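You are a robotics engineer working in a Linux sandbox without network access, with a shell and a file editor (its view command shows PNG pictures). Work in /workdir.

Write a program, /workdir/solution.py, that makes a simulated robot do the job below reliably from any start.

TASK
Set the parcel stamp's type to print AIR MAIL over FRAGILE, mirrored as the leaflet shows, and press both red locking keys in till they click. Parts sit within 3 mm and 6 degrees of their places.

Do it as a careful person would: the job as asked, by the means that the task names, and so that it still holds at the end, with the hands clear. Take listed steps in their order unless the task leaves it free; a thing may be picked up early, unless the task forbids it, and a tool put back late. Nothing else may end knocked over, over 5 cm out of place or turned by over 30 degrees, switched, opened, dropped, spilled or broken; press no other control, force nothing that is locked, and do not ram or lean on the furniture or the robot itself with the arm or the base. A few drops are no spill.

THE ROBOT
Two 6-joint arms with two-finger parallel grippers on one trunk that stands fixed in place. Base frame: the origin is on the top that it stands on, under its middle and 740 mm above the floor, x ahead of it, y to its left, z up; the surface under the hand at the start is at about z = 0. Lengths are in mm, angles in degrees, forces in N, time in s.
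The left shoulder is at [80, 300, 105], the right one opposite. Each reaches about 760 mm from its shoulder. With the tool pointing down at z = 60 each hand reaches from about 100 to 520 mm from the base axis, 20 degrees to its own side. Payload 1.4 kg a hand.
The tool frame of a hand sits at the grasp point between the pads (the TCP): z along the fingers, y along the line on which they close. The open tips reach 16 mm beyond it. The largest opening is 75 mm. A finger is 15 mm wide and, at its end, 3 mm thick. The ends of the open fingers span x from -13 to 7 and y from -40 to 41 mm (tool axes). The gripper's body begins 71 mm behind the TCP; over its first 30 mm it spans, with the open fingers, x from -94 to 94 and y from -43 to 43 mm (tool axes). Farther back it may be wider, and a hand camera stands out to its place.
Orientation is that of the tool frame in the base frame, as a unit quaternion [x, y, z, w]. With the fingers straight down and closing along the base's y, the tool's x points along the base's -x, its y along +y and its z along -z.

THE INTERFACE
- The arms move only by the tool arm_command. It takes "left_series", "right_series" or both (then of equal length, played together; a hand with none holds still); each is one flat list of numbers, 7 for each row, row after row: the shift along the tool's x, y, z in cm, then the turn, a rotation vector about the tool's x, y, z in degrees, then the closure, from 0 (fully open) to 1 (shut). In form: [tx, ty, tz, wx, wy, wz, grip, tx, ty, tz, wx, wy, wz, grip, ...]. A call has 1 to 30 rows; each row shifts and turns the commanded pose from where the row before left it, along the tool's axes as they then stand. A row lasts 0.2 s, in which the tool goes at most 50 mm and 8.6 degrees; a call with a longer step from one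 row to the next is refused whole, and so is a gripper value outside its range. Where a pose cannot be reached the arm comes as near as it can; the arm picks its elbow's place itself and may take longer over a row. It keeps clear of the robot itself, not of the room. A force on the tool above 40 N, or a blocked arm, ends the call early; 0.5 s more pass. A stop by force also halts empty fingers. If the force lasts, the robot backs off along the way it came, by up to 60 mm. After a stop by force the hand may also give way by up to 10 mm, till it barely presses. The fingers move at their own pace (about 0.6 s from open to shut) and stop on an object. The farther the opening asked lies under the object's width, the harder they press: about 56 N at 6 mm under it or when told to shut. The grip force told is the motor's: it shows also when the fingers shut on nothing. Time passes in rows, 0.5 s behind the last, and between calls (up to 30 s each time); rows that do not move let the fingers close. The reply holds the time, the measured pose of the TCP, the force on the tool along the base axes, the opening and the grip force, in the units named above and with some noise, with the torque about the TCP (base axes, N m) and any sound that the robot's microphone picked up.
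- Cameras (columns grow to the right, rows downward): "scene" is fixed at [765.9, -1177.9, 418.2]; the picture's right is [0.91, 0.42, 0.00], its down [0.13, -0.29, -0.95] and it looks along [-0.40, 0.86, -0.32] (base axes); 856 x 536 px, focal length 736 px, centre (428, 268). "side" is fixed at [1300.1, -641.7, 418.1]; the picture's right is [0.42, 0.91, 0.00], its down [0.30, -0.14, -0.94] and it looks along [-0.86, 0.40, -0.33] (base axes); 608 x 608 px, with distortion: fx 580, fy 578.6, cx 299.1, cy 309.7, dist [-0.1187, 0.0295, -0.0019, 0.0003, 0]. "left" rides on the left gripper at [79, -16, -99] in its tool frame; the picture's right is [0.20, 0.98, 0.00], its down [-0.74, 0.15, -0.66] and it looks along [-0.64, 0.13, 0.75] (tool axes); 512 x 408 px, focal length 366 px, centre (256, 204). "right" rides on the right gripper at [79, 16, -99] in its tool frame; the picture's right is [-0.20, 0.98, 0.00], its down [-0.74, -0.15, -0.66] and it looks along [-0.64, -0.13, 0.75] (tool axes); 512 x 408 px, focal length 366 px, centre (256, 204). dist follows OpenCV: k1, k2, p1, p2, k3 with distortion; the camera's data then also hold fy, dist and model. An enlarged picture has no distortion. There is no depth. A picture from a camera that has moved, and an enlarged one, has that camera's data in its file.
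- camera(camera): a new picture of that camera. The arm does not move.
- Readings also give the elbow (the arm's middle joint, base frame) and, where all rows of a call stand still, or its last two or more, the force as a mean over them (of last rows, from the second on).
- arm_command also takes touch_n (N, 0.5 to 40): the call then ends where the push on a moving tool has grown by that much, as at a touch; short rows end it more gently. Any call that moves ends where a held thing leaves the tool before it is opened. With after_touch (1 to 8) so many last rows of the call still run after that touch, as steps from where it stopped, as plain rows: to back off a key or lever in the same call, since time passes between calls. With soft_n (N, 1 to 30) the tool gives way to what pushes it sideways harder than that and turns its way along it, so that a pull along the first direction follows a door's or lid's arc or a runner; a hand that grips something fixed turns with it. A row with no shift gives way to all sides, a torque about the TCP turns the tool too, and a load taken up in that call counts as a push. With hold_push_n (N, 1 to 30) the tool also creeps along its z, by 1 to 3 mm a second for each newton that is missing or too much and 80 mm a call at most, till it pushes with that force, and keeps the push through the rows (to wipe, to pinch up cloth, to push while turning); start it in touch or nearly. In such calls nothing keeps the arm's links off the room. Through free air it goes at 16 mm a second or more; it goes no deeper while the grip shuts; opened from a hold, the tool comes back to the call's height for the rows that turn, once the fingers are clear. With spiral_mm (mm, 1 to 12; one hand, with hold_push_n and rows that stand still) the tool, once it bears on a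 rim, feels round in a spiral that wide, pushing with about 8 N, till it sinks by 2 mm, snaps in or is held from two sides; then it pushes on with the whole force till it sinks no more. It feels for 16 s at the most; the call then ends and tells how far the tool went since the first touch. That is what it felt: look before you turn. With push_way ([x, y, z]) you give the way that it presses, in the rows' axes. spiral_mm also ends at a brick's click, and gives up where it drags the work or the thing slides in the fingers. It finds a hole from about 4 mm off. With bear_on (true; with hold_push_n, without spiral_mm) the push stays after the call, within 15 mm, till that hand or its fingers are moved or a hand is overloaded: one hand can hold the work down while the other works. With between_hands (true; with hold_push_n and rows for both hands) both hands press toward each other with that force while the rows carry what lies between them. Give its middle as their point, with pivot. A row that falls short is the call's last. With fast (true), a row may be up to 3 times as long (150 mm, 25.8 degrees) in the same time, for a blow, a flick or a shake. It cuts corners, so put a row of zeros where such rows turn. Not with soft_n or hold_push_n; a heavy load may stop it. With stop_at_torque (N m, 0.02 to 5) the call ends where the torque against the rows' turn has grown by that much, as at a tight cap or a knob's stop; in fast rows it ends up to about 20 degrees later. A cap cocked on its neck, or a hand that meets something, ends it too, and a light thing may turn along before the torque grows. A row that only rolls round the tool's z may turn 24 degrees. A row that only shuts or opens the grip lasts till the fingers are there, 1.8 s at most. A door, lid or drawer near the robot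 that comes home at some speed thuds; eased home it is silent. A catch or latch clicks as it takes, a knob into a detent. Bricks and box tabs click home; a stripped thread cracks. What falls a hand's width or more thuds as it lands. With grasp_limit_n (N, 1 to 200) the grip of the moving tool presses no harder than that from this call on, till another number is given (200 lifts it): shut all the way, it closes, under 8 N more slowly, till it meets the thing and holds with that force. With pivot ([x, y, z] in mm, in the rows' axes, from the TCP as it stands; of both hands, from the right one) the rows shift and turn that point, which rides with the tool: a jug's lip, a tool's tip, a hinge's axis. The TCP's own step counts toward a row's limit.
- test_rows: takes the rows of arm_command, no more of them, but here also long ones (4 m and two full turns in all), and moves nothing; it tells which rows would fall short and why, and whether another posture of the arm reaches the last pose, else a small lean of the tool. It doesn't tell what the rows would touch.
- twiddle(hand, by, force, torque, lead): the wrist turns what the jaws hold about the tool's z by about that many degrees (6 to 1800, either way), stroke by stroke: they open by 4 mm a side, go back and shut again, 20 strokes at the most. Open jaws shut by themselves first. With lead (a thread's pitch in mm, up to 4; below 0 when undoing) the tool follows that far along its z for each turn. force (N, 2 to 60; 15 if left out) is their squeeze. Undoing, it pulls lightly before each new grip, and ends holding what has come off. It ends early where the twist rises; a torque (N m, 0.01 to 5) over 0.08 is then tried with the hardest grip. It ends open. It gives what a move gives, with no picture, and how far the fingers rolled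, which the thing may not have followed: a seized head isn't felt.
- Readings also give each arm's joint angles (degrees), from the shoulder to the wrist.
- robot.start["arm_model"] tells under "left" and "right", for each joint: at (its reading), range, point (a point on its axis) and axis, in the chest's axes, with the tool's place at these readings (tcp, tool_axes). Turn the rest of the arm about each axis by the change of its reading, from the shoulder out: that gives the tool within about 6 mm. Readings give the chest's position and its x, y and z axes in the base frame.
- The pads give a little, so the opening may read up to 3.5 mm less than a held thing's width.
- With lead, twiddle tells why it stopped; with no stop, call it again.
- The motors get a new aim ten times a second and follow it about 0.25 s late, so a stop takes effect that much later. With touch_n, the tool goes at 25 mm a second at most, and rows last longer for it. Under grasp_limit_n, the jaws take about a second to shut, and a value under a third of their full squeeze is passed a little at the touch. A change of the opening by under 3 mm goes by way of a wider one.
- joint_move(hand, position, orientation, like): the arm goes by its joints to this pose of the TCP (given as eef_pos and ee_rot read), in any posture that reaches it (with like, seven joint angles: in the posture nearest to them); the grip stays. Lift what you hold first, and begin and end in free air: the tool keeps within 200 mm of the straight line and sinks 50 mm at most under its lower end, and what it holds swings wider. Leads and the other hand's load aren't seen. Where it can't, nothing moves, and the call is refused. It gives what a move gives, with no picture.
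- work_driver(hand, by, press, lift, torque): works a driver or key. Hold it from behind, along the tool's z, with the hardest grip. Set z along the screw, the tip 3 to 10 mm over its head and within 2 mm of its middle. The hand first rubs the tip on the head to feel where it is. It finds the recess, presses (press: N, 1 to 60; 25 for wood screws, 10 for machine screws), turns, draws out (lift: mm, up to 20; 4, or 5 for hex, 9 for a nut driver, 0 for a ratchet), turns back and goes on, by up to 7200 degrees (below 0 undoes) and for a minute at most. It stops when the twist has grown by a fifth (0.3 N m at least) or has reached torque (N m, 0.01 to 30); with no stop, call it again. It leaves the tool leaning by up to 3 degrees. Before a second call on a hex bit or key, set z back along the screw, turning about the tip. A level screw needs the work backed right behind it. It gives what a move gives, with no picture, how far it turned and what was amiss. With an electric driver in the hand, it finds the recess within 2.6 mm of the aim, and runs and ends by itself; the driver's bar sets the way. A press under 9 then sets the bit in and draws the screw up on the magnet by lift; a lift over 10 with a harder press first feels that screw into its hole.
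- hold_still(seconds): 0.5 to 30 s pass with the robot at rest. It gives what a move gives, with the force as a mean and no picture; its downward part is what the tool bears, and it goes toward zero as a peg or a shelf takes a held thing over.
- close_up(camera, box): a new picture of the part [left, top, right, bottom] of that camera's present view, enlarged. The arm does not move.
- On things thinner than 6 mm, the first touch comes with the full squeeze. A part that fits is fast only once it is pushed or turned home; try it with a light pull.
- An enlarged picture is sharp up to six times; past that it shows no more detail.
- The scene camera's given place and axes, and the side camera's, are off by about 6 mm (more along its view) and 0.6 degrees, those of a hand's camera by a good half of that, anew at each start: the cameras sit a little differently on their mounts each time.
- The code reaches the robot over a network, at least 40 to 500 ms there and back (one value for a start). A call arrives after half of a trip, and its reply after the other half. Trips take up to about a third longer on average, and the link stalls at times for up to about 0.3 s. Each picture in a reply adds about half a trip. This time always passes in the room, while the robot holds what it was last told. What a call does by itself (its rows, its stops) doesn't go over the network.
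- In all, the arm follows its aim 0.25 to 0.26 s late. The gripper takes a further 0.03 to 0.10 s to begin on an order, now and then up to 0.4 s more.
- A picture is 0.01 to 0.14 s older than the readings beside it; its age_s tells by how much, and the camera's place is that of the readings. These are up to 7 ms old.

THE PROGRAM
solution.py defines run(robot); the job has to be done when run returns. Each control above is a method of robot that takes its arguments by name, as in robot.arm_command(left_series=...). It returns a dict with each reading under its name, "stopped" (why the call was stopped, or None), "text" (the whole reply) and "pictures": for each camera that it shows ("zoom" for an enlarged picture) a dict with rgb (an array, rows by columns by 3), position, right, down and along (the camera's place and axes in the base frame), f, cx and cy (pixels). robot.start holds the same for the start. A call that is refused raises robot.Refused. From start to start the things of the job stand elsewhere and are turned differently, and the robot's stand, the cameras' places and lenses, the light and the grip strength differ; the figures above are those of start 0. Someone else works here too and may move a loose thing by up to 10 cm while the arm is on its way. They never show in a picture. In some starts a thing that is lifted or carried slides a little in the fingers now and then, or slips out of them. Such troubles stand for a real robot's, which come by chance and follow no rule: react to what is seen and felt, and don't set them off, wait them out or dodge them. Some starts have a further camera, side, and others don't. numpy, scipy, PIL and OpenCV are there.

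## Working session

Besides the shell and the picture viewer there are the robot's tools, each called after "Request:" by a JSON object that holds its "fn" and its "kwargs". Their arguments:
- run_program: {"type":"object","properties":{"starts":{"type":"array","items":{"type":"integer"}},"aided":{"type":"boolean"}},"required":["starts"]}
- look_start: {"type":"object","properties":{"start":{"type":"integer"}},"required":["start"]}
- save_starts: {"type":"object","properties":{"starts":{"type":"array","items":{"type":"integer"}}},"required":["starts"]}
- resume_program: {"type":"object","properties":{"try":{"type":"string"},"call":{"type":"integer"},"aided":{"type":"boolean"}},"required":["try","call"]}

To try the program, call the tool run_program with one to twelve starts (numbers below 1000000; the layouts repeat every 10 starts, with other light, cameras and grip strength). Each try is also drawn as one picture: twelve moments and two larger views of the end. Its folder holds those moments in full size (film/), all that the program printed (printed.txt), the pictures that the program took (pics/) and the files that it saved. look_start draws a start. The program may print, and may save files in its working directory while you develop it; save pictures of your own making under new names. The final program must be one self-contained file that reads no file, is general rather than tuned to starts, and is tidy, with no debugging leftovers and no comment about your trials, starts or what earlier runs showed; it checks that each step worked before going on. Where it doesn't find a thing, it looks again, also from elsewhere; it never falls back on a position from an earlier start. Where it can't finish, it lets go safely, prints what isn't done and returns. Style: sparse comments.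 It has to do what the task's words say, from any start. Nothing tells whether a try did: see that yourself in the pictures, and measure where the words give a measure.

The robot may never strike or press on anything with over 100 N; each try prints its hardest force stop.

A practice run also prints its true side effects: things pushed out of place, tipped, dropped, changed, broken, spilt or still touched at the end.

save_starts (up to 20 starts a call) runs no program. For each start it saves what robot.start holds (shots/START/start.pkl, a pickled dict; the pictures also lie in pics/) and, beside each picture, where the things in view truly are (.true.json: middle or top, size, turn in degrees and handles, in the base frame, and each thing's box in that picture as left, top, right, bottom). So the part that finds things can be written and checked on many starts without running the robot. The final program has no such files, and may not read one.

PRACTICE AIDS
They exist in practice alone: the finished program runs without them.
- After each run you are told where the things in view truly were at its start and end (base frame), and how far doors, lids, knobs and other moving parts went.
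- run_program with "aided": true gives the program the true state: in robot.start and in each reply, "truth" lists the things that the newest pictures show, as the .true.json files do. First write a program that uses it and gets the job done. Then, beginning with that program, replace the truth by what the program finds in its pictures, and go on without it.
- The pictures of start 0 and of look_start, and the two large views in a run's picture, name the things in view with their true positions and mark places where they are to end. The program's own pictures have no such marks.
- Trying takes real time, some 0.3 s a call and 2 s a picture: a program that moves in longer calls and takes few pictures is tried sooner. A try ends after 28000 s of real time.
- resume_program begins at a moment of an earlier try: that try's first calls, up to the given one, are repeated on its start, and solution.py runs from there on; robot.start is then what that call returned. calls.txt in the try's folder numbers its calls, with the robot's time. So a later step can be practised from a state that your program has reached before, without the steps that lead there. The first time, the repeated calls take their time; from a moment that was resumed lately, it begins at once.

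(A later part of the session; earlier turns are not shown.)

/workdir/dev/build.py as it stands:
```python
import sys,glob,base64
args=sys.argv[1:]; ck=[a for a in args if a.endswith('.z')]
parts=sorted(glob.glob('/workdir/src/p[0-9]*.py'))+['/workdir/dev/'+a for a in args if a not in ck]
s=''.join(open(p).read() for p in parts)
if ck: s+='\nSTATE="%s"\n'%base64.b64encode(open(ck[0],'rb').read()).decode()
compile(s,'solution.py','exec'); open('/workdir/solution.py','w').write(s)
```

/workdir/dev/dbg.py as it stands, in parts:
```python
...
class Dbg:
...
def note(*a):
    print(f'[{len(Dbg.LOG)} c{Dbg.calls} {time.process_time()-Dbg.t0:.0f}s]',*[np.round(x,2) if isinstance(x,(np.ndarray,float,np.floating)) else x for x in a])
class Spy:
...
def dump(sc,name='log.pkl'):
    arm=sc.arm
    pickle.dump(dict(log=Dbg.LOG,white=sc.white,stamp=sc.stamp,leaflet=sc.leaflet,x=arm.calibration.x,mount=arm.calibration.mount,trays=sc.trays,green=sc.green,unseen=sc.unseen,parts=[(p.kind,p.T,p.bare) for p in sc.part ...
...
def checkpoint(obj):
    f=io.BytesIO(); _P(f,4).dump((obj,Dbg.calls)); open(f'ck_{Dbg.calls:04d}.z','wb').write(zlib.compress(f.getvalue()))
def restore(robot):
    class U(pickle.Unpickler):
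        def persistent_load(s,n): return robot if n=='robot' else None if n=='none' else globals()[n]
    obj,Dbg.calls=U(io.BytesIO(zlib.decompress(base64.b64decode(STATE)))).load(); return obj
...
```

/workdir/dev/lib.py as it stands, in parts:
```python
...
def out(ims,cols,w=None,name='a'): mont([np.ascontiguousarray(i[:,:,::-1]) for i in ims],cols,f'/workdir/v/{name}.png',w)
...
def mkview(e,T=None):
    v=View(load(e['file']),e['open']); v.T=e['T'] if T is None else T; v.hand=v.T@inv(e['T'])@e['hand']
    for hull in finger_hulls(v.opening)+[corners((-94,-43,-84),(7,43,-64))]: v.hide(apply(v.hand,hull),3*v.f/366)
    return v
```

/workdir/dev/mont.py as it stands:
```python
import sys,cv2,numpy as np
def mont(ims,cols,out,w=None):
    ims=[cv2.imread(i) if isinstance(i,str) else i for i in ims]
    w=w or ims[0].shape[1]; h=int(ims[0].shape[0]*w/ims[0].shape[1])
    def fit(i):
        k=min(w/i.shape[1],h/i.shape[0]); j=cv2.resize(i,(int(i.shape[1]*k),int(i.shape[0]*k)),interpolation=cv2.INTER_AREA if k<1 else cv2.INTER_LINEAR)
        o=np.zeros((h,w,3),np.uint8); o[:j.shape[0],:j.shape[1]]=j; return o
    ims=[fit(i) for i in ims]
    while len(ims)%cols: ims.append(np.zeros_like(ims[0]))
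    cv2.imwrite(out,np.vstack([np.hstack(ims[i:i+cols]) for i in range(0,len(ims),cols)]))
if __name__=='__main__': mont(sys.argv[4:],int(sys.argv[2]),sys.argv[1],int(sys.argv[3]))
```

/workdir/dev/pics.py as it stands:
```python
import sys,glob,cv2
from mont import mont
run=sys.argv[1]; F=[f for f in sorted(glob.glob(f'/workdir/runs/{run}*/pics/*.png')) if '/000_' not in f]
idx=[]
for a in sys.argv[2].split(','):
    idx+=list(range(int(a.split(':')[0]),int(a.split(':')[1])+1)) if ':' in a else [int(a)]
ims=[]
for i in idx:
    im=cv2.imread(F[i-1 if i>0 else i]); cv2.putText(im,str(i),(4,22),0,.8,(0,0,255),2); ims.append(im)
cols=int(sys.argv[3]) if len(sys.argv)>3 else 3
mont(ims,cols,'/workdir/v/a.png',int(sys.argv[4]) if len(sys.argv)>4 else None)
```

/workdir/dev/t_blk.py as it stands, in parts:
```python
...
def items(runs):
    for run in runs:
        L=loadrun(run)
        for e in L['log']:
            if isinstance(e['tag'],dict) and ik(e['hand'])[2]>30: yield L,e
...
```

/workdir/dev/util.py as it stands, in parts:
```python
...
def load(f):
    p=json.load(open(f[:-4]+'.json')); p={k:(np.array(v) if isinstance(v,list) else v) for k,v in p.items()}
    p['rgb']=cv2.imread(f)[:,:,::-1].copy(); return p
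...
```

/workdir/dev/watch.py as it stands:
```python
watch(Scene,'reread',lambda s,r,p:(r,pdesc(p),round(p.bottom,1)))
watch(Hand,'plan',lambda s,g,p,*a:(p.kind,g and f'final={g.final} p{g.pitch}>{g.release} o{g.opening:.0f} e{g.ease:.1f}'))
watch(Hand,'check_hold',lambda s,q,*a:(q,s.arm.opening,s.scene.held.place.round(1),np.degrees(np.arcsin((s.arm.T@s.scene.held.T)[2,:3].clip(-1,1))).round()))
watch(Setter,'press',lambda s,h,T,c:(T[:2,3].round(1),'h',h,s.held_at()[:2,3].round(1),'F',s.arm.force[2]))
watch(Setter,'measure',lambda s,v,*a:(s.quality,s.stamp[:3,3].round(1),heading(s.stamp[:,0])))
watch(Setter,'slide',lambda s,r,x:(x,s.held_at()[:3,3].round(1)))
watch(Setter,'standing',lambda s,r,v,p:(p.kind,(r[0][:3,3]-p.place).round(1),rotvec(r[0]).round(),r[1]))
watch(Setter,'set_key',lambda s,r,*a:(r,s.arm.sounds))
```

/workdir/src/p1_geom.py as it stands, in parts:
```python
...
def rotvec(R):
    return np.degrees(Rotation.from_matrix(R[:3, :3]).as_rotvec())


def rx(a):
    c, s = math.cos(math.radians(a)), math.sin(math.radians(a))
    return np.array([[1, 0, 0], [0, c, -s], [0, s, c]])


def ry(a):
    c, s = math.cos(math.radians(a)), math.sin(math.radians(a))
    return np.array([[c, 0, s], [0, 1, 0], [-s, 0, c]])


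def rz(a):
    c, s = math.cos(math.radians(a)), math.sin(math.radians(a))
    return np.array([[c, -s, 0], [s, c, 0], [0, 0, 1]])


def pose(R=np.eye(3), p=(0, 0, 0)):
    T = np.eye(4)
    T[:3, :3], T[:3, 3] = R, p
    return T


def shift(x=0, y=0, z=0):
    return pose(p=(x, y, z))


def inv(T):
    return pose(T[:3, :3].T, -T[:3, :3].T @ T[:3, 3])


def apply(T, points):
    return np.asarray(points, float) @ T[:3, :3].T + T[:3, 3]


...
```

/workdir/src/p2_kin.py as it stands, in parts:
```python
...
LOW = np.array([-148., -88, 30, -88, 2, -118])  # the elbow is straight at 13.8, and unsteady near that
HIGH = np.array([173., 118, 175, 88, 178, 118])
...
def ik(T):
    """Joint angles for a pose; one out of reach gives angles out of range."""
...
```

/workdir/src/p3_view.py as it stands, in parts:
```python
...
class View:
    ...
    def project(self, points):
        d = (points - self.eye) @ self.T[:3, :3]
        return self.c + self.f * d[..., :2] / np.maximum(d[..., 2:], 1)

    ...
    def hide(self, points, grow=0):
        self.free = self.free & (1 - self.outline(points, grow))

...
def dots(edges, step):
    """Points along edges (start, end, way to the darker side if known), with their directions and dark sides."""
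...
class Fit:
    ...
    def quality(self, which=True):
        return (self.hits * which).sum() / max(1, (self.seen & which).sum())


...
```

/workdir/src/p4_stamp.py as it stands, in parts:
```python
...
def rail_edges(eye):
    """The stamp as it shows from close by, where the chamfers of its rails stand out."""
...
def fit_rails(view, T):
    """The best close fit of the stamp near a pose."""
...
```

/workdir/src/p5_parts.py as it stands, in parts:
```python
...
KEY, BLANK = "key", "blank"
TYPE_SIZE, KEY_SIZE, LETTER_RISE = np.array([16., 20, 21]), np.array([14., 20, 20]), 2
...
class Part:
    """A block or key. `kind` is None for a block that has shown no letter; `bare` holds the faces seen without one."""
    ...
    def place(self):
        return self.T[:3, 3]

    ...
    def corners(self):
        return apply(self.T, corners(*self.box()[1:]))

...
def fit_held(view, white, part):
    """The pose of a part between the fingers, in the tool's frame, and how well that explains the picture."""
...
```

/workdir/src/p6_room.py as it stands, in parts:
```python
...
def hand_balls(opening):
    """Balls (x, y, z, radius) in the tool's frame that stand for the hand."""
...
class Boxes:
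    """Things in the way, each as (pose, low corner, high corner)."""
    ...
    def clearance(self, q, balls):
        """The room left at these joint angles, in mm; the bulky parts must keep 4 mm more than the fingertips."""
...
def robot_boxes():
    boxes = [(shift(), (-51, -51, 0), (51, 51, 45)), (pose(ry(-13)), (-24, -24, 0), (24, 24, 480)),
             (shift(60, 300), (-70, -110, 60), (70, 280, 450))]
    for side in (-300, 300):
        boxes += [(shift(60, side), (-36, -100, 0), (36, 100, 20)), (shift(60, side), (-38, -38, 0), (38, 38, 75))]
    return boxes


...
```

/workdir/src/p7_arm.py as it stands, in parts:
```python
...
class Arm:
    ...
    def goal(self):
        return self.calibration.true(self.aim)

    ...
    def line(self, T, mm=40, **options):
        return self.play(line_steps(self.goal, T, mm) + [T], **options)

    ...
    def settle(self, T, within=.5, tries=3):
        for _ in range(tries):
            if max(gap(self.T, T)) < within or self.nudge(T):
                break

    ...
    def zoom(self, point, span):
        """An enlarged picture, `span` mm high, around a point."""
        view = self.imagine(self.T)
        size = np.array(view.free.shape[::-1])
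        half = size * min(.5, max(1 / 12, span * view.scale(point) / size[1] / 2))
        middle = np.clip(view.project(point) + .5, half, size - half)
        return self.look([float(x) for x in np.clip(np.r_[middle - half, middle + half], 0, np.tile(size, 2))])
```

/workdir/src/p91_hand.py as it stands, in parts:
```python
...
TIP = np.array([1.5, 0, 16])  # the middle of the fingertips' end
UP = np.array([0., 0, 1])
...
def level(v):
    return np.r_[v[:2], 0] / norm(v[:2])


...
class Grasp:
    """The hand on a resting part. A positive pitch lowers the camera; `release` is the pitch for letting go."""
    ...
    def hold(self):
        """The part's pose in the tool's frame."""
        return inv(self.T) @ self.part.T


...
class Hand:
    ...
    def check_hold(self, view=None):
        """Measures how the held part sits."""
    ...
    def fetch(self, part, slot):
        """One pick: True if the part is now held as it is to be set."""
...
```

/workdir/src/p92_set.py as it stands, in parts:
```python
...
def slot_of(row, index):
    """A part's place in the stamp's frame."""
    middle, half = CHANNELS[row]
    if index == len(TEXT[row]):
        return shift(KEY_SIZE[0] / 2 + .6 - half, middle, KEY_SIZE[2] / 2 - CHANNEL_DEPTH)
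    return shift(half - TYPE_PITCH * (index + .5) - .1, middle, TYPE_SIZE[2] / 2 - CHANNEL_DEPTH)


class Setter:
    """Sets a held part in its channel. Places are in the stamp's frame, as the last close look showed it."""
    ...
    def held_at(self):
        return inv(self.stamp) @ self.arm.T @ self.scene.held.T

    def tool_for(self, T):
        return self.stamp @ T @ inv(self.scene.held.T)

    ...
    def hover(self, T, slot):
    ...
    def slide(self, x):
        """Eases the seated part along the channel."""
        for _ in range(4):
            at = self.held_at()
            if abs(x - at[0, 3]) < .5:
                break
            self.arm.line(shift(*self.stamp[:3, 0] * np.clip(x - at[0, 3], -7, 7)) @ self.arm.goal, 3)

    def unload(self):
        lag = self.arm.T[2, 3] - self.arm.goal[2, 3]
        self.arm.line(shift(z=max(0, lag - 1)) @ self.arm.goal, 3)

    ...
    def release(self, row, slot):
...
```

```bash
cd /workdir/dev; cat > e14.py <<'E'
def run(robot):
    robot=Spy(robot); h=restore(robot); sc=h.scene; arm=h.arm; Dbg.LOG=[]; st=Setter(h)
    arm.open_view.screen=None; arm.calibration.mount=shift(y=.8)@arm.calibration.mount
    try:
        p=min([p for p in sc.parts if p.kind==KEY],key=lambda p:p.place[0]); slot=sc.stamp@slot_of(1,7)
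        while not h.fetch(p,slot): pass
        checkpoint(h)
        slot=slot_of(1,7); st.hover(slot,slot)
        arm.settle(st.tool_for(shift(z=11)@slot),.6,4)
        for k in range(14):
            r=arm.line(shift(z=-2)@arm.goal,2)
            extra={k:v for k,v in arm.reply.items() if not k.startswith(('left','right','chest','text','pic','clock','stopped'))}
            note(r,st.held_at()[:3,3].round(1),(inv(st.stamp)@arm.goal@sc.held.T)[2,3],arm.force.round(),extra,arm.sounds)
            if arm.sounds or r or arm.force[2]>32: break
        print(arm.reply['text'][-500:])
        h.check_hold(); st.unload(); note(st.release(1,slot))
    finally: dump(sc)
E
python3 build.py dbg.py watch.py e14.py ../runs/018_start0/ck_0189.z
```

```text
(no output)
```

Request:
{"fn": "resume_program", "kwargs": {"try": "018_start0", "call": 189}}

```text
start 0: the program ran to its end; ended at 449 s after 35 calls; force stops 0; side effects: none; picture: runs/019_start0/film.png
truly, at the start (base frame, mm): letter a type block middle [100.0, -38.0, 12.0], turned -82.0 degrees; letter a type block middle [325.0, 181.0, 12.0], turned 74.0 degrees; letter i type block middle [236.0, -297.0, 12.0], turned 5.0 degrees; letter i type block middle [384.0, -64.0, 12.0], turned 125.0 degrees; letter i type block middle [363.0, -385.0, 12.0], turned 8.0 degrees; letter r type block middle [736.0, -264.0, 12.0], turned -28.0 degrees; letter r type block middle [354.0, -463.0, 12.0], turned 149.0 degrees; blank type block middle [416.0, -588.0, 11.0], turned -126.0 degrees; letter m type block middle [330.0, -331.0, 12.0], turned 155.0 degrees; letter l type block middle [457.0, -196.0, 12.0], turned -30.0 degrees; letter l type block middle [612.0, -231.0, 12.0], turned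 -49.0 degrees; letter f type block middle [64.0, -161.0, 12.0], turned -7.0 degrees; letter g type block middle [65.0, -82.0, 12.0], turned -13.0 degrees; letter e type block middle [142.0, 84.0, 12.0], turned -81.0 degrees; locking key middle [508.0, -342.0, 10.0], turned -2.0 degrees; locking key middle [741.0, -504.0, 10.0], turned -115.0 degrees
truly, at the end (base frame, mm): letter a type block middle [445.0, -282.0, 80.0], turned -44.0 degrees; letter a type block middle [325.0, 181.0, 12.0], turned 74.0 degrees; letter i type block middle [236.0, -297.0, 12.0], turned 5.0 degrees; letter i type block middle [384.0, -64.0, 12.0], turned 125.0 degrees; letter i type block middle [363.0, -385.0, 12.0], turned 8.0 degrees; letter r type block middle [736.0, -264.0, 12.0], turned -28.0 degrees; letter r type block middle [354.0, -463.0, 12.0], turned 149.0 degrees; blank type block middle [416.0, -588.0, 11.0], turned -126.0 degrees; letter m type block middle [330.0, -331.0, 12.0], turned 155.0 degrees; letter l type block middle [457.0, -196.0, 12.0], turned -30.0 degrees; letter l type block middle [612.0, -231.0, 12.0], turned -49.0 degrees; letter f type block middle [64.0, -161.0, 12.0], turned -7.0 degrees; letter g type block middle [65.0, -82.0, 12.0], turned -13.0 degrees; letter e type block middle [142.0, 84.0, 12.0], turned -81.0 degrees; locking key middle [340.0, -232.0, 75.0], turned 8.0 degrees; locking key middle [741.0, -504.0, 10.0], turned -115.0 degrees
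[0 c189 0s] plan key final=True p12>12 o36 e2.0
[1 c191 1s] reread True key@[510, -348, 9] z+ yaw176 -0.9
[2 c192 1s] plan key final=True p12>12 o36 e2.0
[3 c195 2s] reread True key@[509, -347, 10] z+ yaw177 -0.0
[4 c201 2s] check_hold 1.82 18.9 [-1.1 -0.  17. ] [ 2. -0. 88.]
[5 c204 4s] measure 0.84 [ 385.5 -254.3   77. ] -46.43
[5 c204 4s] check_hold 1.75 18.9 [-1.7 -0.1 17.8] [-1. -0. 88.]
[5 c208 4s] None [-57.  -19.   11.7] 9.47 [-0. -1.  1.] {} []
[5 c209 4s] None [-56.9 -19.7   9.9] 7.47 [2. 0. 2.] {} []
[5 c210 4s] None [-56.9 -19.7   8.1] 5.47 [0. 1. 2.] {} []
[5 c211 4s] None [-56.9 -19.7   7.3] 3.47 [2. 1. 9.] {} []
[5 c212 4s] None [-57.1 -19.5   6.6] 1.47 [ 2. -1. 15.] {} []
[5 c213 4s] None [-57.  -19.6   6.3] -0.53 [ 1.  0. 18.] {} []
[5 c214 4s] None [-57.4 -19.7   5.7] -2.53 [ 0.  0. 23.] {} []
[5 c215 4s] None [-57.6 -19.7   4.6] -4.53 [-1. -1. 24.] {} []
[5 c216 4s] None [-58.2 -20.5   2.7] -6.53 [-0. -1. 24.] {} []
[5 c217 4s] None [-58.2 -20.8   1.6] -8.53 [-0. -1. 26.] {} []
[5 c218 4s] None [-57.8 -21.    1.1] -10.53 [-0. -0. 32.] {} []
[5 c219 4s] None [-58.2 -20.7   0.8] -12.53 [ 0. -1. 37.] {} []
w: [58.9, 283.6, 366.9]
right_eef_pos: [328.1, -218.7, 93.9]
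right_ee_rot: [0.385, 0.919, -0.025, 0.086]
right_wrist_force: [0.5, -1.4, 37.2]
right_wrist_torque: [-0.25, 0.18, -0.04]
right_opening: 18.9
right_grasp_force: 56.6
right_joint angles: [14.0, 1.2, 0.0, 109.4, 63.2, 98.1, 59.1]
right_elbow: [84.7, -294.4, 372.8]
right joints allow a turn about the tool's z of: [50.0, -190.0]
chest position: [0.0, -0.0, 104.9]
chest axes: [[1.0, 0.0, 0.0004], [0.0, 1.0, -0.0003], [-0.0004, 0.0003, 1.0]]
[6 c220 4s] check_hold 1.74 18.9 [-1.3 -0.1 17.4] [ 1.  1. 88.]
[7 c224 5s] measure 0.83 [ 385.8 -254.6   76.9] -46.51
[7 c224 6s] standing key [ 1.   1.5 -0. ] [-0. -0.  0.] 0.29
[7 c224 6s] (array([ 0.98432014,  1.49714738, -0.01690877]), np.float64(0.29246022484519263))
```

```bash
cd /workdir/dev; python3 pics.py 019 4:7 2 700
```

```text
(no output)
```

View /workdir/v/a.png

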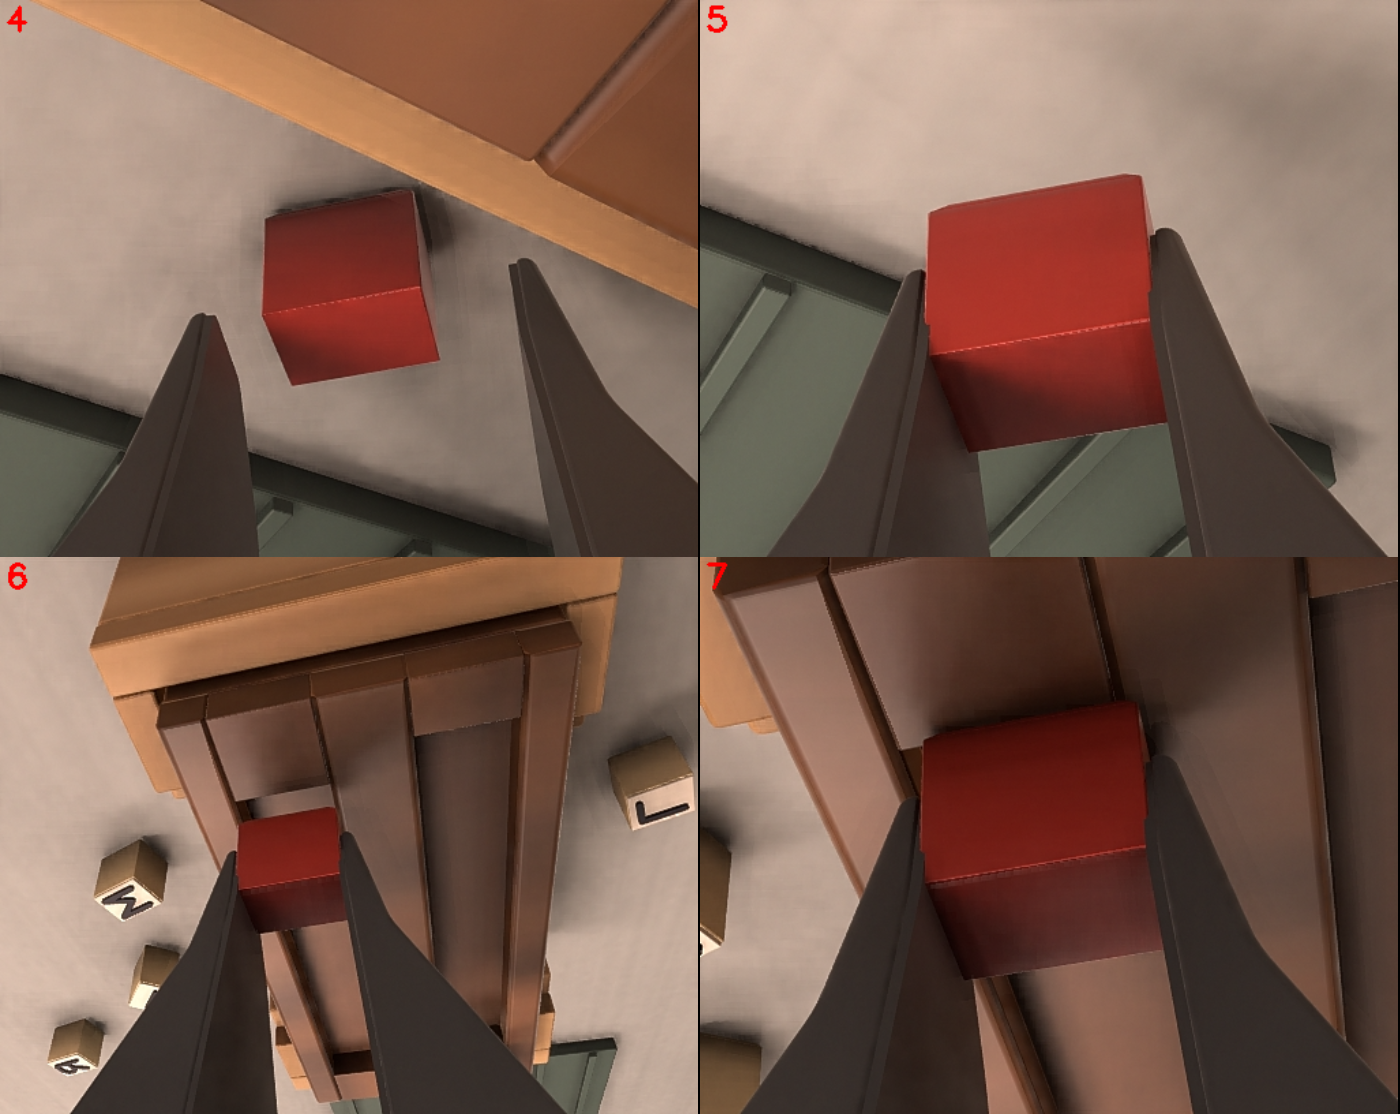

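```bash
cd /workdir/dev; export OMP_NUM_THREADS=1; ls ../runs/019_start0/pics/*.png; cat > t_key5.py <<'E'
from lib import *
import shutil
run='../runs/019_start0'
L=pickle.load(open(run+'/log.pkl','rb')); F=[f for f in sorted(glob.glob(run+'/pics/*.png'))][-len(L['log']):]
for e,f in zip(L['log'],F): e['file']=f
E=L['log']; ims=[]
g=Grasp(Part(KEY,shift(0,0,10)),np.array([0,1.,0]),12,0,1.6)
for i in (4,5,6):
    v=mkview(E[i]); b=copy.copy(v)
    if i<6:
        T,q=fit_held(v,L['white'],Part(KEY,pose(g.hold()[:3,:3],(-1.1,0,17)))); K=v.hand@T; b.hide(apply(K,corners(-KEY_SIZE/2,KEY_SIZE/2)),8)
    fit=fit_rails(b,L['stamp']); S=fit.T
    print(i,fit.quality(),S[:3,3],rotvec(S),(inv(S)@K)[:3,3],rotvec(inv(S)@K),(inv(L['stamp'])@K)[:3,3])
    im=cv2.resize((255*(load(E[i]['file'])['rgb']/255.)**.6).astype(np.uint8),None,fx=1.45,fy=1.45,interpolation=cv2.INTER_CUBIC)
    for u in (v.project(apply(S,dots(rail_edges(apply(inv(S),v.eye)),2)[0]))+.5)*1.45-.5:
        if abs(u).max()<2000: cv2.circle(im,tuple(u.round().astype(int)),1,(0,255,0),-1)
    ims.append(im)
out(ims[:2],2)
E
python3 t_key5.py
```

```text
../runs/019_start0/pics/226_zoom.png
../runs/019_start0/pics/228_zoom.png
../runs/019_start0/pics/229_right.png
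../runs/019_start0/pics/232_zoom.png
../runs/019_start0/pics/238_zoom.png
../runs/019_start0/pics/242_zoom.png
../runs/019_start0/pics/258_zoom.png
../runs/019_start0/pics/263_zoom.png
4 0.8571808592686206 [ 385.46 -254.28   76.96] [  0.11   0.04 -46.41] [-58.5  -18.34  16.96] [-0.37  0.99 -0.04] [-58.97 -18.48  17.03]
5 0.7704804868114238 [ 385.15 -256.01   73.71] [  0.     0.01 -46.48] [-60.18 -18.5    4.62] [ 0.83 -0.74  0.31] [-59.66 -19.96   1.4 ]
6 0.8186807566675647 [ 385.85 -254.66   76.92] [  0.09   0.02 -46.52] [-59.67 -19.97   1.39] [ 0.76 -0.78  0.35] [-59.66 -19.96   1.4 ]
```

View /workdir/v/a.png

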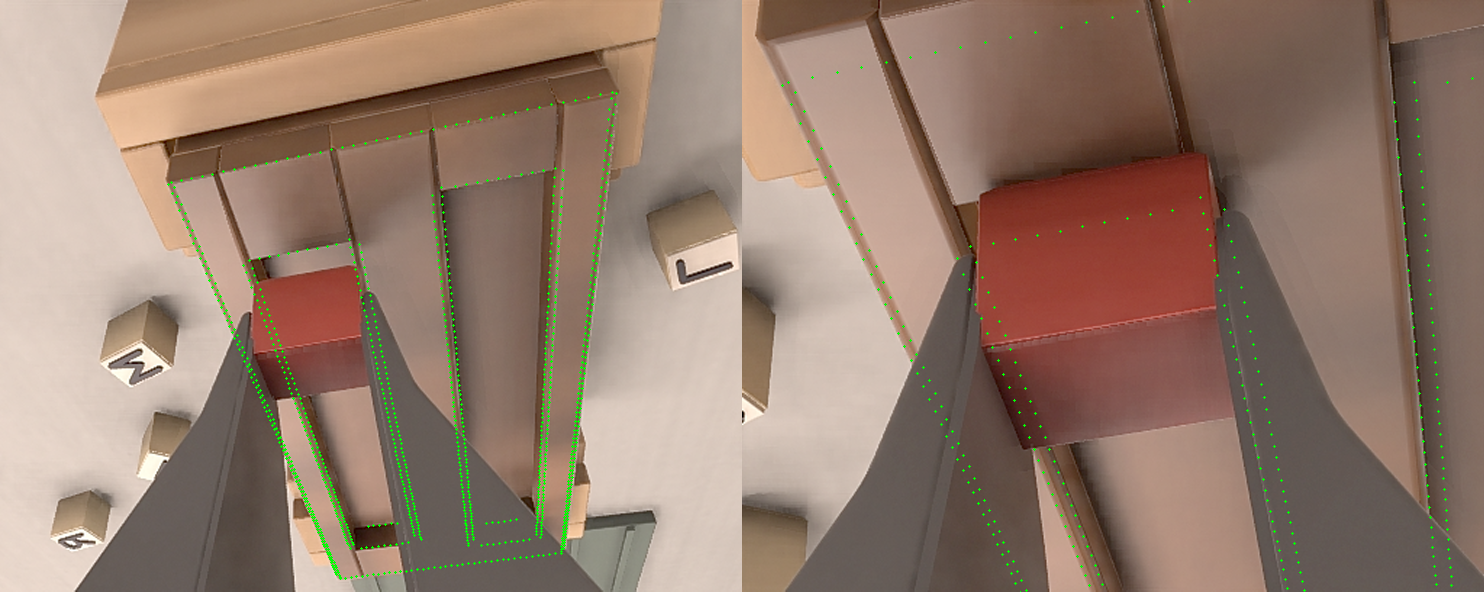

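```bash
cd /workdir/dev; ls ../runs/019_start0/*.z; cat > e14.py <<'E'
def run(robot):
    robot=Spy(robot); h=restore(robot); sc=h.scene; arm=h.arm; Dbg.LOG=[]; st=Setter(h)
    def log(r=None):
        extra={k:v for k,v in arm.reply.items() if not k.startswith(('left','right','chest','text','pic','clock','stopped'))}
        note(r,st.held_at()[:3,3].round(1),(inv(st.stamp)@arm.goal@sc.held.T)[2,3],arm.force.round(),extra,arm.sounds)
    def look(): arm.zoom(apply(st.stamp,(-55,-7,0)),100)
    try:
        slot=slot_of(1,7); st.hover(shift(4)@slot,slot)
        arm.settle(st.tool_for(shift(4,0,11)@slot),.6,4); log(); look()
        for k in range(6):
            log(arm.line(shift(z=-2)@arm.goal,2))
            if arm.force[2]>10: break
        look()
        st.unload(); log(); st.slide(slot[0,3]); log(); look()
        for k in range(12):
            r=arm.line(shift(z=-2)@arm.goal,2); log(r)
            if arm.sounds or r or arm.force[2]>32: break
        print(arm.reply['text'][:300]); look()
        st.unload(); log(); note(st.release(1,slot))
    finally: dump(sc)
E
python3 build.py dbg.py watch.py e14.py ../runs/019_start0/ck_0201.z
```

```text
../runs/019_start0/ck_0201.z
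```

Request:
{"fn": "resume_program", "kwargs": {"try": "019_start0", "call": 201}}

```text
start 0: the program ran to its end; ended at 457 s after 33 calls; force stops 0; side effects: none; picture: runs/020_start0/film.png
truly, at the start (base frame, mm): letter a type block middle [100.0, -38.0, 12.0], turned -82.0 degrees; letter a type block middle [325.0, 181.0, 12.0], turned 74.0 degrees; letter i type block middle [236.0, -297.0, 12.0], turned 5.0 degrees; letter i type block middle [384.0, -64.0, 12.0], turned 125.0 degrees; letter i type block middle [363.0, -385.0, 12.0], turned 8.0 degrees; letter r type block middle [736.0, -264.0, 12.0], turned -28.0 degrees; letter r type block middle [354.0, -463.0, 12.0], turned 149.0 degrees; blank type block middle [416.0, -588.0, 11.0], turned -126.0 degrees; letter m type block middle [330.0, -331.0, 12.0], turned 155.0 degrees; letter l type block middle [457.0, -196.0, 12.0], turned -30.0 degrees; letter l type block middle [612.0, -231.0, 12.0], turned -49.0 degrees; letter f type block middle [64.0, -161.0, 12.0], turned -7.0 degrees; letter g type block middle [65.0, -82.0, 12.0], turned -13.0 degrees; letter e type block middle [142.0, 84.0, 12.0], turned -81.0 degrees; locking key middle [508.0, -342.0, 10.0], turned -2.0 degrees; locking key middle [741.0, -504.0, 10.0], turned -115.0 degrees
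truly, at the end (base frame, mm): letter a type block middle [445.0, -282.0, 80.0], turned -44.0 degrees; letter a type block middle [325.0, 181.0, 12.0], turned 74.0 degrees; letter i type block middle [236.0, -297.0, 12.0], turned 5.0 degrees; letter i type block middle [384.0, -64.0, 12.0], turned 125.0 degrees; letter i type block middle [363.0, -385.0, 12.0], turned 8.0 degrees; letter r type block middle [736.0, -264.0, 12.0], turned -28.0 degrees; letter r type block middle [354.0, -463.0, 12.0], turned 149.0 degrees; blank type block middle [416.0, -588.0, 11.0], turned -126.0 degrees; letter m type block middle [330.0, -331.0, 12.0], turned 155.0 degrees; letter l type block middle [457.0, -196.0, 12.0], turned -30.0 degrees; letter l type block middle [612.0, -231.0, 12.0], turned -49.0 degrees; letter f type block middle [64.0, -161.0, 12.0], turned -7.0 degrees; letter g type block middle [65.0, -82.0, 12.0], turned -13.0 degrees; letter e type block middle [142.0, 84.0, 12.0], turned -81.0 degrees; locking key middle [332.0, -225.0, 79.0], turned -45.0 degrees; locking key middle [741.0, -504.0, 10.0], turned -115.0 degrees
[1 c204 2s] measure 0.84 [ 385.8 -254.7   76.9] -46.44
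[1 c204 2s] check_hold 1.78 19.0 [-1.8 -0.2 18. ] [-1. -0. 88.]
[1 c206 2s] None [-52.7 -20.1  13.2] 11.22 [ 2.  1. -0.] {} []
[2 c208 2s] None [-52.3 -19.5  11.7] 9.22 [ 1. -0.  1.] {} []
[2 c209 2s] None [-52.6 -19.7   9.5] 7.22 [2. 1. 2.] {} []
[2 c210 2s] None [-52.5 -20.2   7.9] 5.22 [1. 0. 2.] {} []
[2 c211 2s] None [-52.2 -19.6   6.9] 3.22 [-0.  0.  1.] {} []
[2 c212 2s] None [-53.1 -20.3   4.2] 1.22 [ 0. -1.  2.] {} []
[2 c213 2s] None [-53.5 -21.    1.4] -0.78 [-0.  0.  2.] {} []
[3 c215 2s] None [-53.9 -20.8   1.6] 0.41 [1. 1. 1.] {} []
[3 c219 2s] slide -56.8 [-56.  -20.3   1.8]
[3 c219 2s] None [-56.  -20.3   1.8] 0.41 [ 4. -1.  2.] {} []
[4 c221 2s] None [-56.  -20.3   1.5] -1.59 [ 5. -0.  4.] {} []
[4 c222 2s] None [-56.  -20.3   1. ] -3.59 [ 3. -2. 10.] {} []
[4 c223 2s] None [-56.2 -20.4   0.2] -5.59 [ 0. -2. 15.] {} []
[4 c224 2s] None [-56.2 -20.4  -0.1] -7.59 [ 1. -3. 18.] {} []
[4 c225 2s] None [-56.3 -20.6  -0.5] -9.59 [ 1. -2. 22.] {} []
[4 c226 2s] None [-56.6 -21.3  -2.2] -11.59 [-0. -3. 24.] {} []
[4 c227 2s] None [-57.1 -22.2  -4.2] -13.59 [-1. -3. 26.] {} []
[4 c228 2s] None [-57.4 -22.2  -5.2] -15.59 [ 0. -3. 30.] {} []
[4 c229 2s] None [-57.4 -22.3  -5.5] -17.59 [ 1. -2. 34.] {} []
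clock: 450.5
left_eef_pos: [64.8, 470.0, 149.7]
left_ee_rot: [-0.694, 0.719, -0.03, -0.033]
left_wrist_force: [0.1, 0.3, -1.1]
left_wrist_torque: [-0.01, 0.01, 0.0]
left_opening: 75.1
left_grasp_force: 0.0
left_joint angles: [-88.3, -7.9, 0.0, 107.4, 85.6, 90.1, -0.2]
left_elbow: [58.9, 283.6, 366.9
[5 c231 2s] None [-56.1 -20.3   0.2] -6.61 [-3. -3. 15.] {} []
[6 c234 3s] measure 0.83 [ 385.7 -254.    76.8] -46.44
[6 c234 3s] standing key [0.3 0.3 0. ] [-0. -0.  0.] 0.68
[6 c234 3s] (array([0.28593807, 0.27350318, 0.0073019 ]), np.float64(0.680834250016646))
```

```bash
cd /workdir/dev; python3 - <<'E'
import cv2,glob
from mont import mont
F=sorted(glob.glob('../runs/003_start9/pics/00[1-7]_zoom.png'))
ims=[cv2.imread(f) for f in F]; print([i.shape for i in ims])
mont(ims[:6],3,'/workdir/v/a.png',500)
E
```

```text
[(536, 856, 3), (536, 856, 3), (536, 856, 3), (536, 856, 3), (536, 856, 3), (536, 856, 3), (536, 856, 3)]
```

View /workdir/v/a.png

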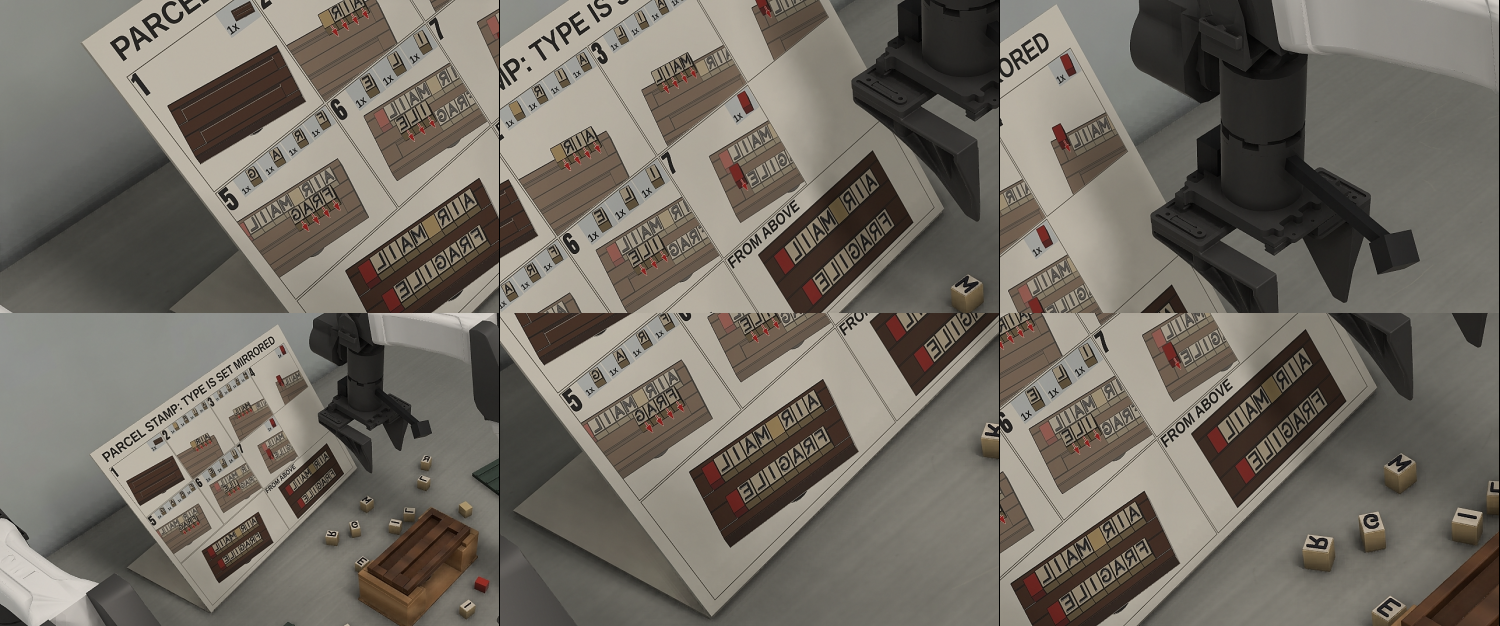

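```bash
cd /workdir/dev; export OMP_NUM_THREADS=1; python3 - <<'E'
import pickle,numpy as np,cv2
L=pickle.load(open('layouts.pkl','rb'))
im=np.full((760,1300,3),255,np.uint8)
def P(x,y): return int(650-(y+250)*.85),int(740-x*.85)
for r in (650,710): cv2.circle(im,P(60,-300),int(r*.85),(200,200,200),1)
cv2.circle(im,P(60,300),int(650*.85),(200,230,200),1)
rng=np.random.default_rng(1)
for k,x in L.items():
    c=tuple(int(v) for v in rng.integers(0,200,3))
    for t in x:
        X,Y,_=t['centre']; cv2.putText(im,str(k%10),(P(X,Y)[0]-5,P(X,Y)[1]+5),0,.5,c,2)
        r=np.hypot(X-60,Y+300)
        if r>620: print(k,t['name'],t['centre'],int(r),int(np.hypot(X-60,Y-300)),'misalign',int((t['yaw']-np.degrees(np.arctan2(Y+300,X-60))+45)%90-45))
cv2.circle(im,P(60,-300),30,(0,0,0),2); cv2.circle(im,P(60,300),30,(0,0,0),2); cv2.circle(im,P(0,0),40,(0,0,0),2)
cv2.imwrite('../v/a.png',im)
E
```

```text
0 letter r type block [736.0, -264.0, 12.0] 676 880 misalign -31
0 locking key [741.0, -504.0, 10.0] 710 1053 misalign -8
1 letter l type block [719.0, -268.0, 12.0] 659 870 misalign -15
2 letter r type block [763.0, -520.0, 12.0] 736 1080 misalign -21
3 letter r type block [662.0, -556.0, 12.0] 654 1046 misalign -22
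4 blank type block [784.0, -253.0, 11.0] 725 911 misalign 15
4 locking key [756.0, -370.0, 10.0] 699 966 misalign -3
5 blank type block [747.0, -307.0, 11.0] 687 916 misalign 44
5 letter l type block [651.0, -584.0, 8.0] 655 1063 misalign 37
6 letter l type block [696.0, -244.0, 12.0] 638 836 misalign -15
7 locking key [622.0, -608.0, 10.0] 640 1067 misalign 31
```

View /workdir/v/a.png

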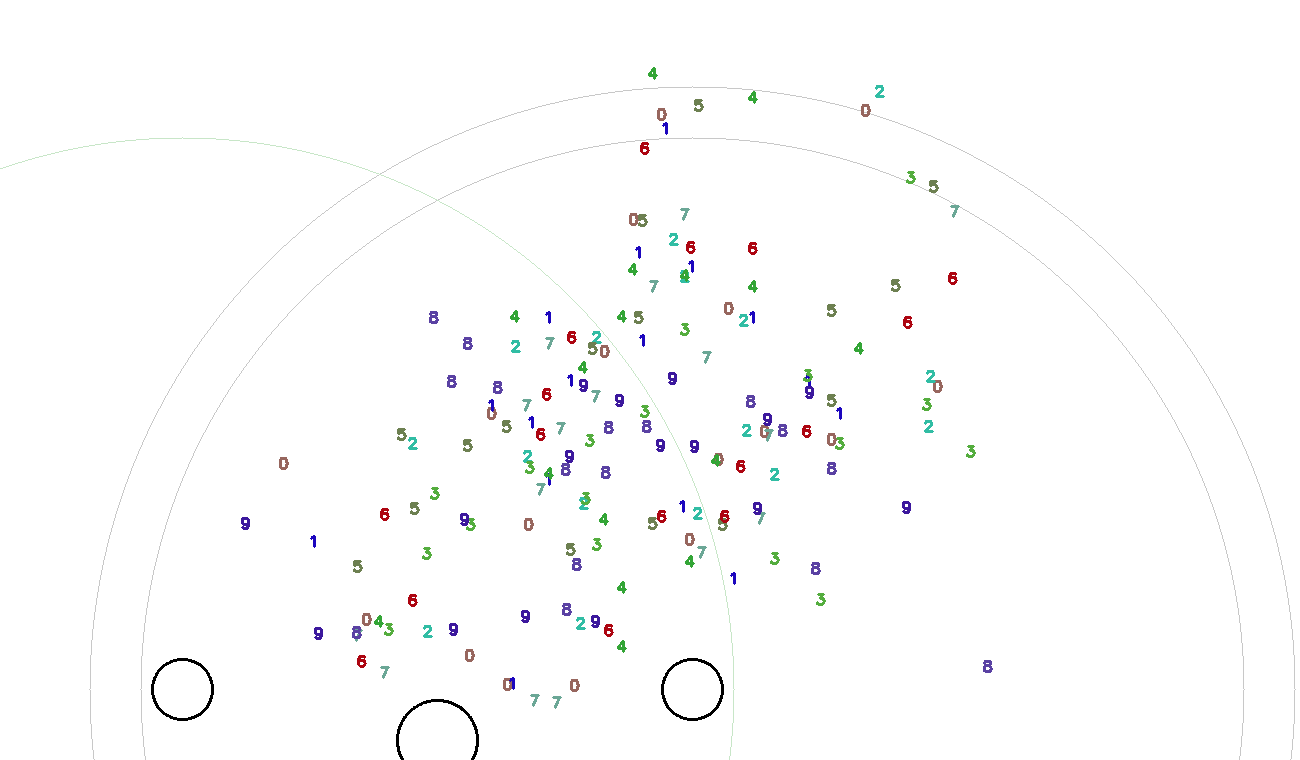

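```bash
cd /workdir/dev; export OMP_NUM_THREADS=1; cat > t_far.py <<'E'
from lib import *
boxes=Boxes(robot_boxes())
def tool(place,closing,pitch,skew,lean,forward,rise):
    R=np.column_stack([np.cross(closing,-UP),closing,-UP]); R=rz(skew)@R@rx(lean); tip=place+forward*level(R[:,0])+rise*UP
    R=R@ry(-pitch); return pose(R,tip-R@TIP)
def ok(T):
    q=ik(T); return min((q-LOW).min(),(HIGH-q).min())>1
for limit in (0,20,28,35):
  res=[]
  for mis in (-45,-30,-15,0,15,30):
    best=(0,)
    for side in (0,90,-90):
      closing=rz(mis+90+side)[:,0]
      for skew,lean,pitch,rise in itertools.product((0,-10,10,-20,20,-28,28,-35,35),(0,-12,12,-20,20,-28,28,-35,35),range(50,72,2),(2,5,7)):
        if math.degrees(math.acos(math.cos(math.radians(skew))*math.cos(math.radians(lean))))>limit+.1: continue
        if rise+10*math.sin(math.radians(abs(lean)))>9: continue
        r=max(best[0]+2,600)
        T=tool(np.array([60+r,-300,10.5]),closing,pitch,skew,lean,3,rise)
        if not ok(T) or boxes.clearance(ik(T),hand_balls(34))<1: continue
        while ok(shift(2)@T): T=shift(2)@T; r+=2
        best=(r,skew,lean,pitch,rise)
    res.append((mis,best))
  print(limit,res)
E
time python3 t_far.py
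```

```text
0 [(-45, (638, 0, 0, 52, 5)), (-30, (670, 0, 0, 52, 5)), (-15, (690, 0, 0, 52, 5)), (0, (696, 0, 0, 52, 5)), (15, (690, 0, 0, 52, 5)), (30, (670, 0, 0, 52, 5))]
20 [(-45, (698, 0, -20, 54, 5)), (-30, (714, 0, -20, 54, 5)), (-15, (716, 0, -20, 54, 5)), (0, (708, -10, -12, 54, 5)), (15, (702, 0, 20, 50, 5)), (30, (702, 0, 20, 50, 5))]
28 [(-45, (716, 20, -20, 54, 5)), (-30, (716, 10, -20, 54, 5)), (-15, (716, 0, -20, 54, 5)), (0, (716, -20, -20, 54, 5)), (15, (710, -20, -20, 54, 5)), (30, (704, -10, 20, 50, 5))]
35 [(-45, (716, 20, -20, 54, 5)), (-30, (716, 10, -20, 54, 5)), (-15, (716, 0, -20, 54, 5)), (0, (716, -20, -20, 54, 5)), (15, (714, -28, -20, 54, 5)), (30, (712, 28, -20, 54, 5))]
real	0m32.362s
user	0m27.230s
sys	0m0.391s
```

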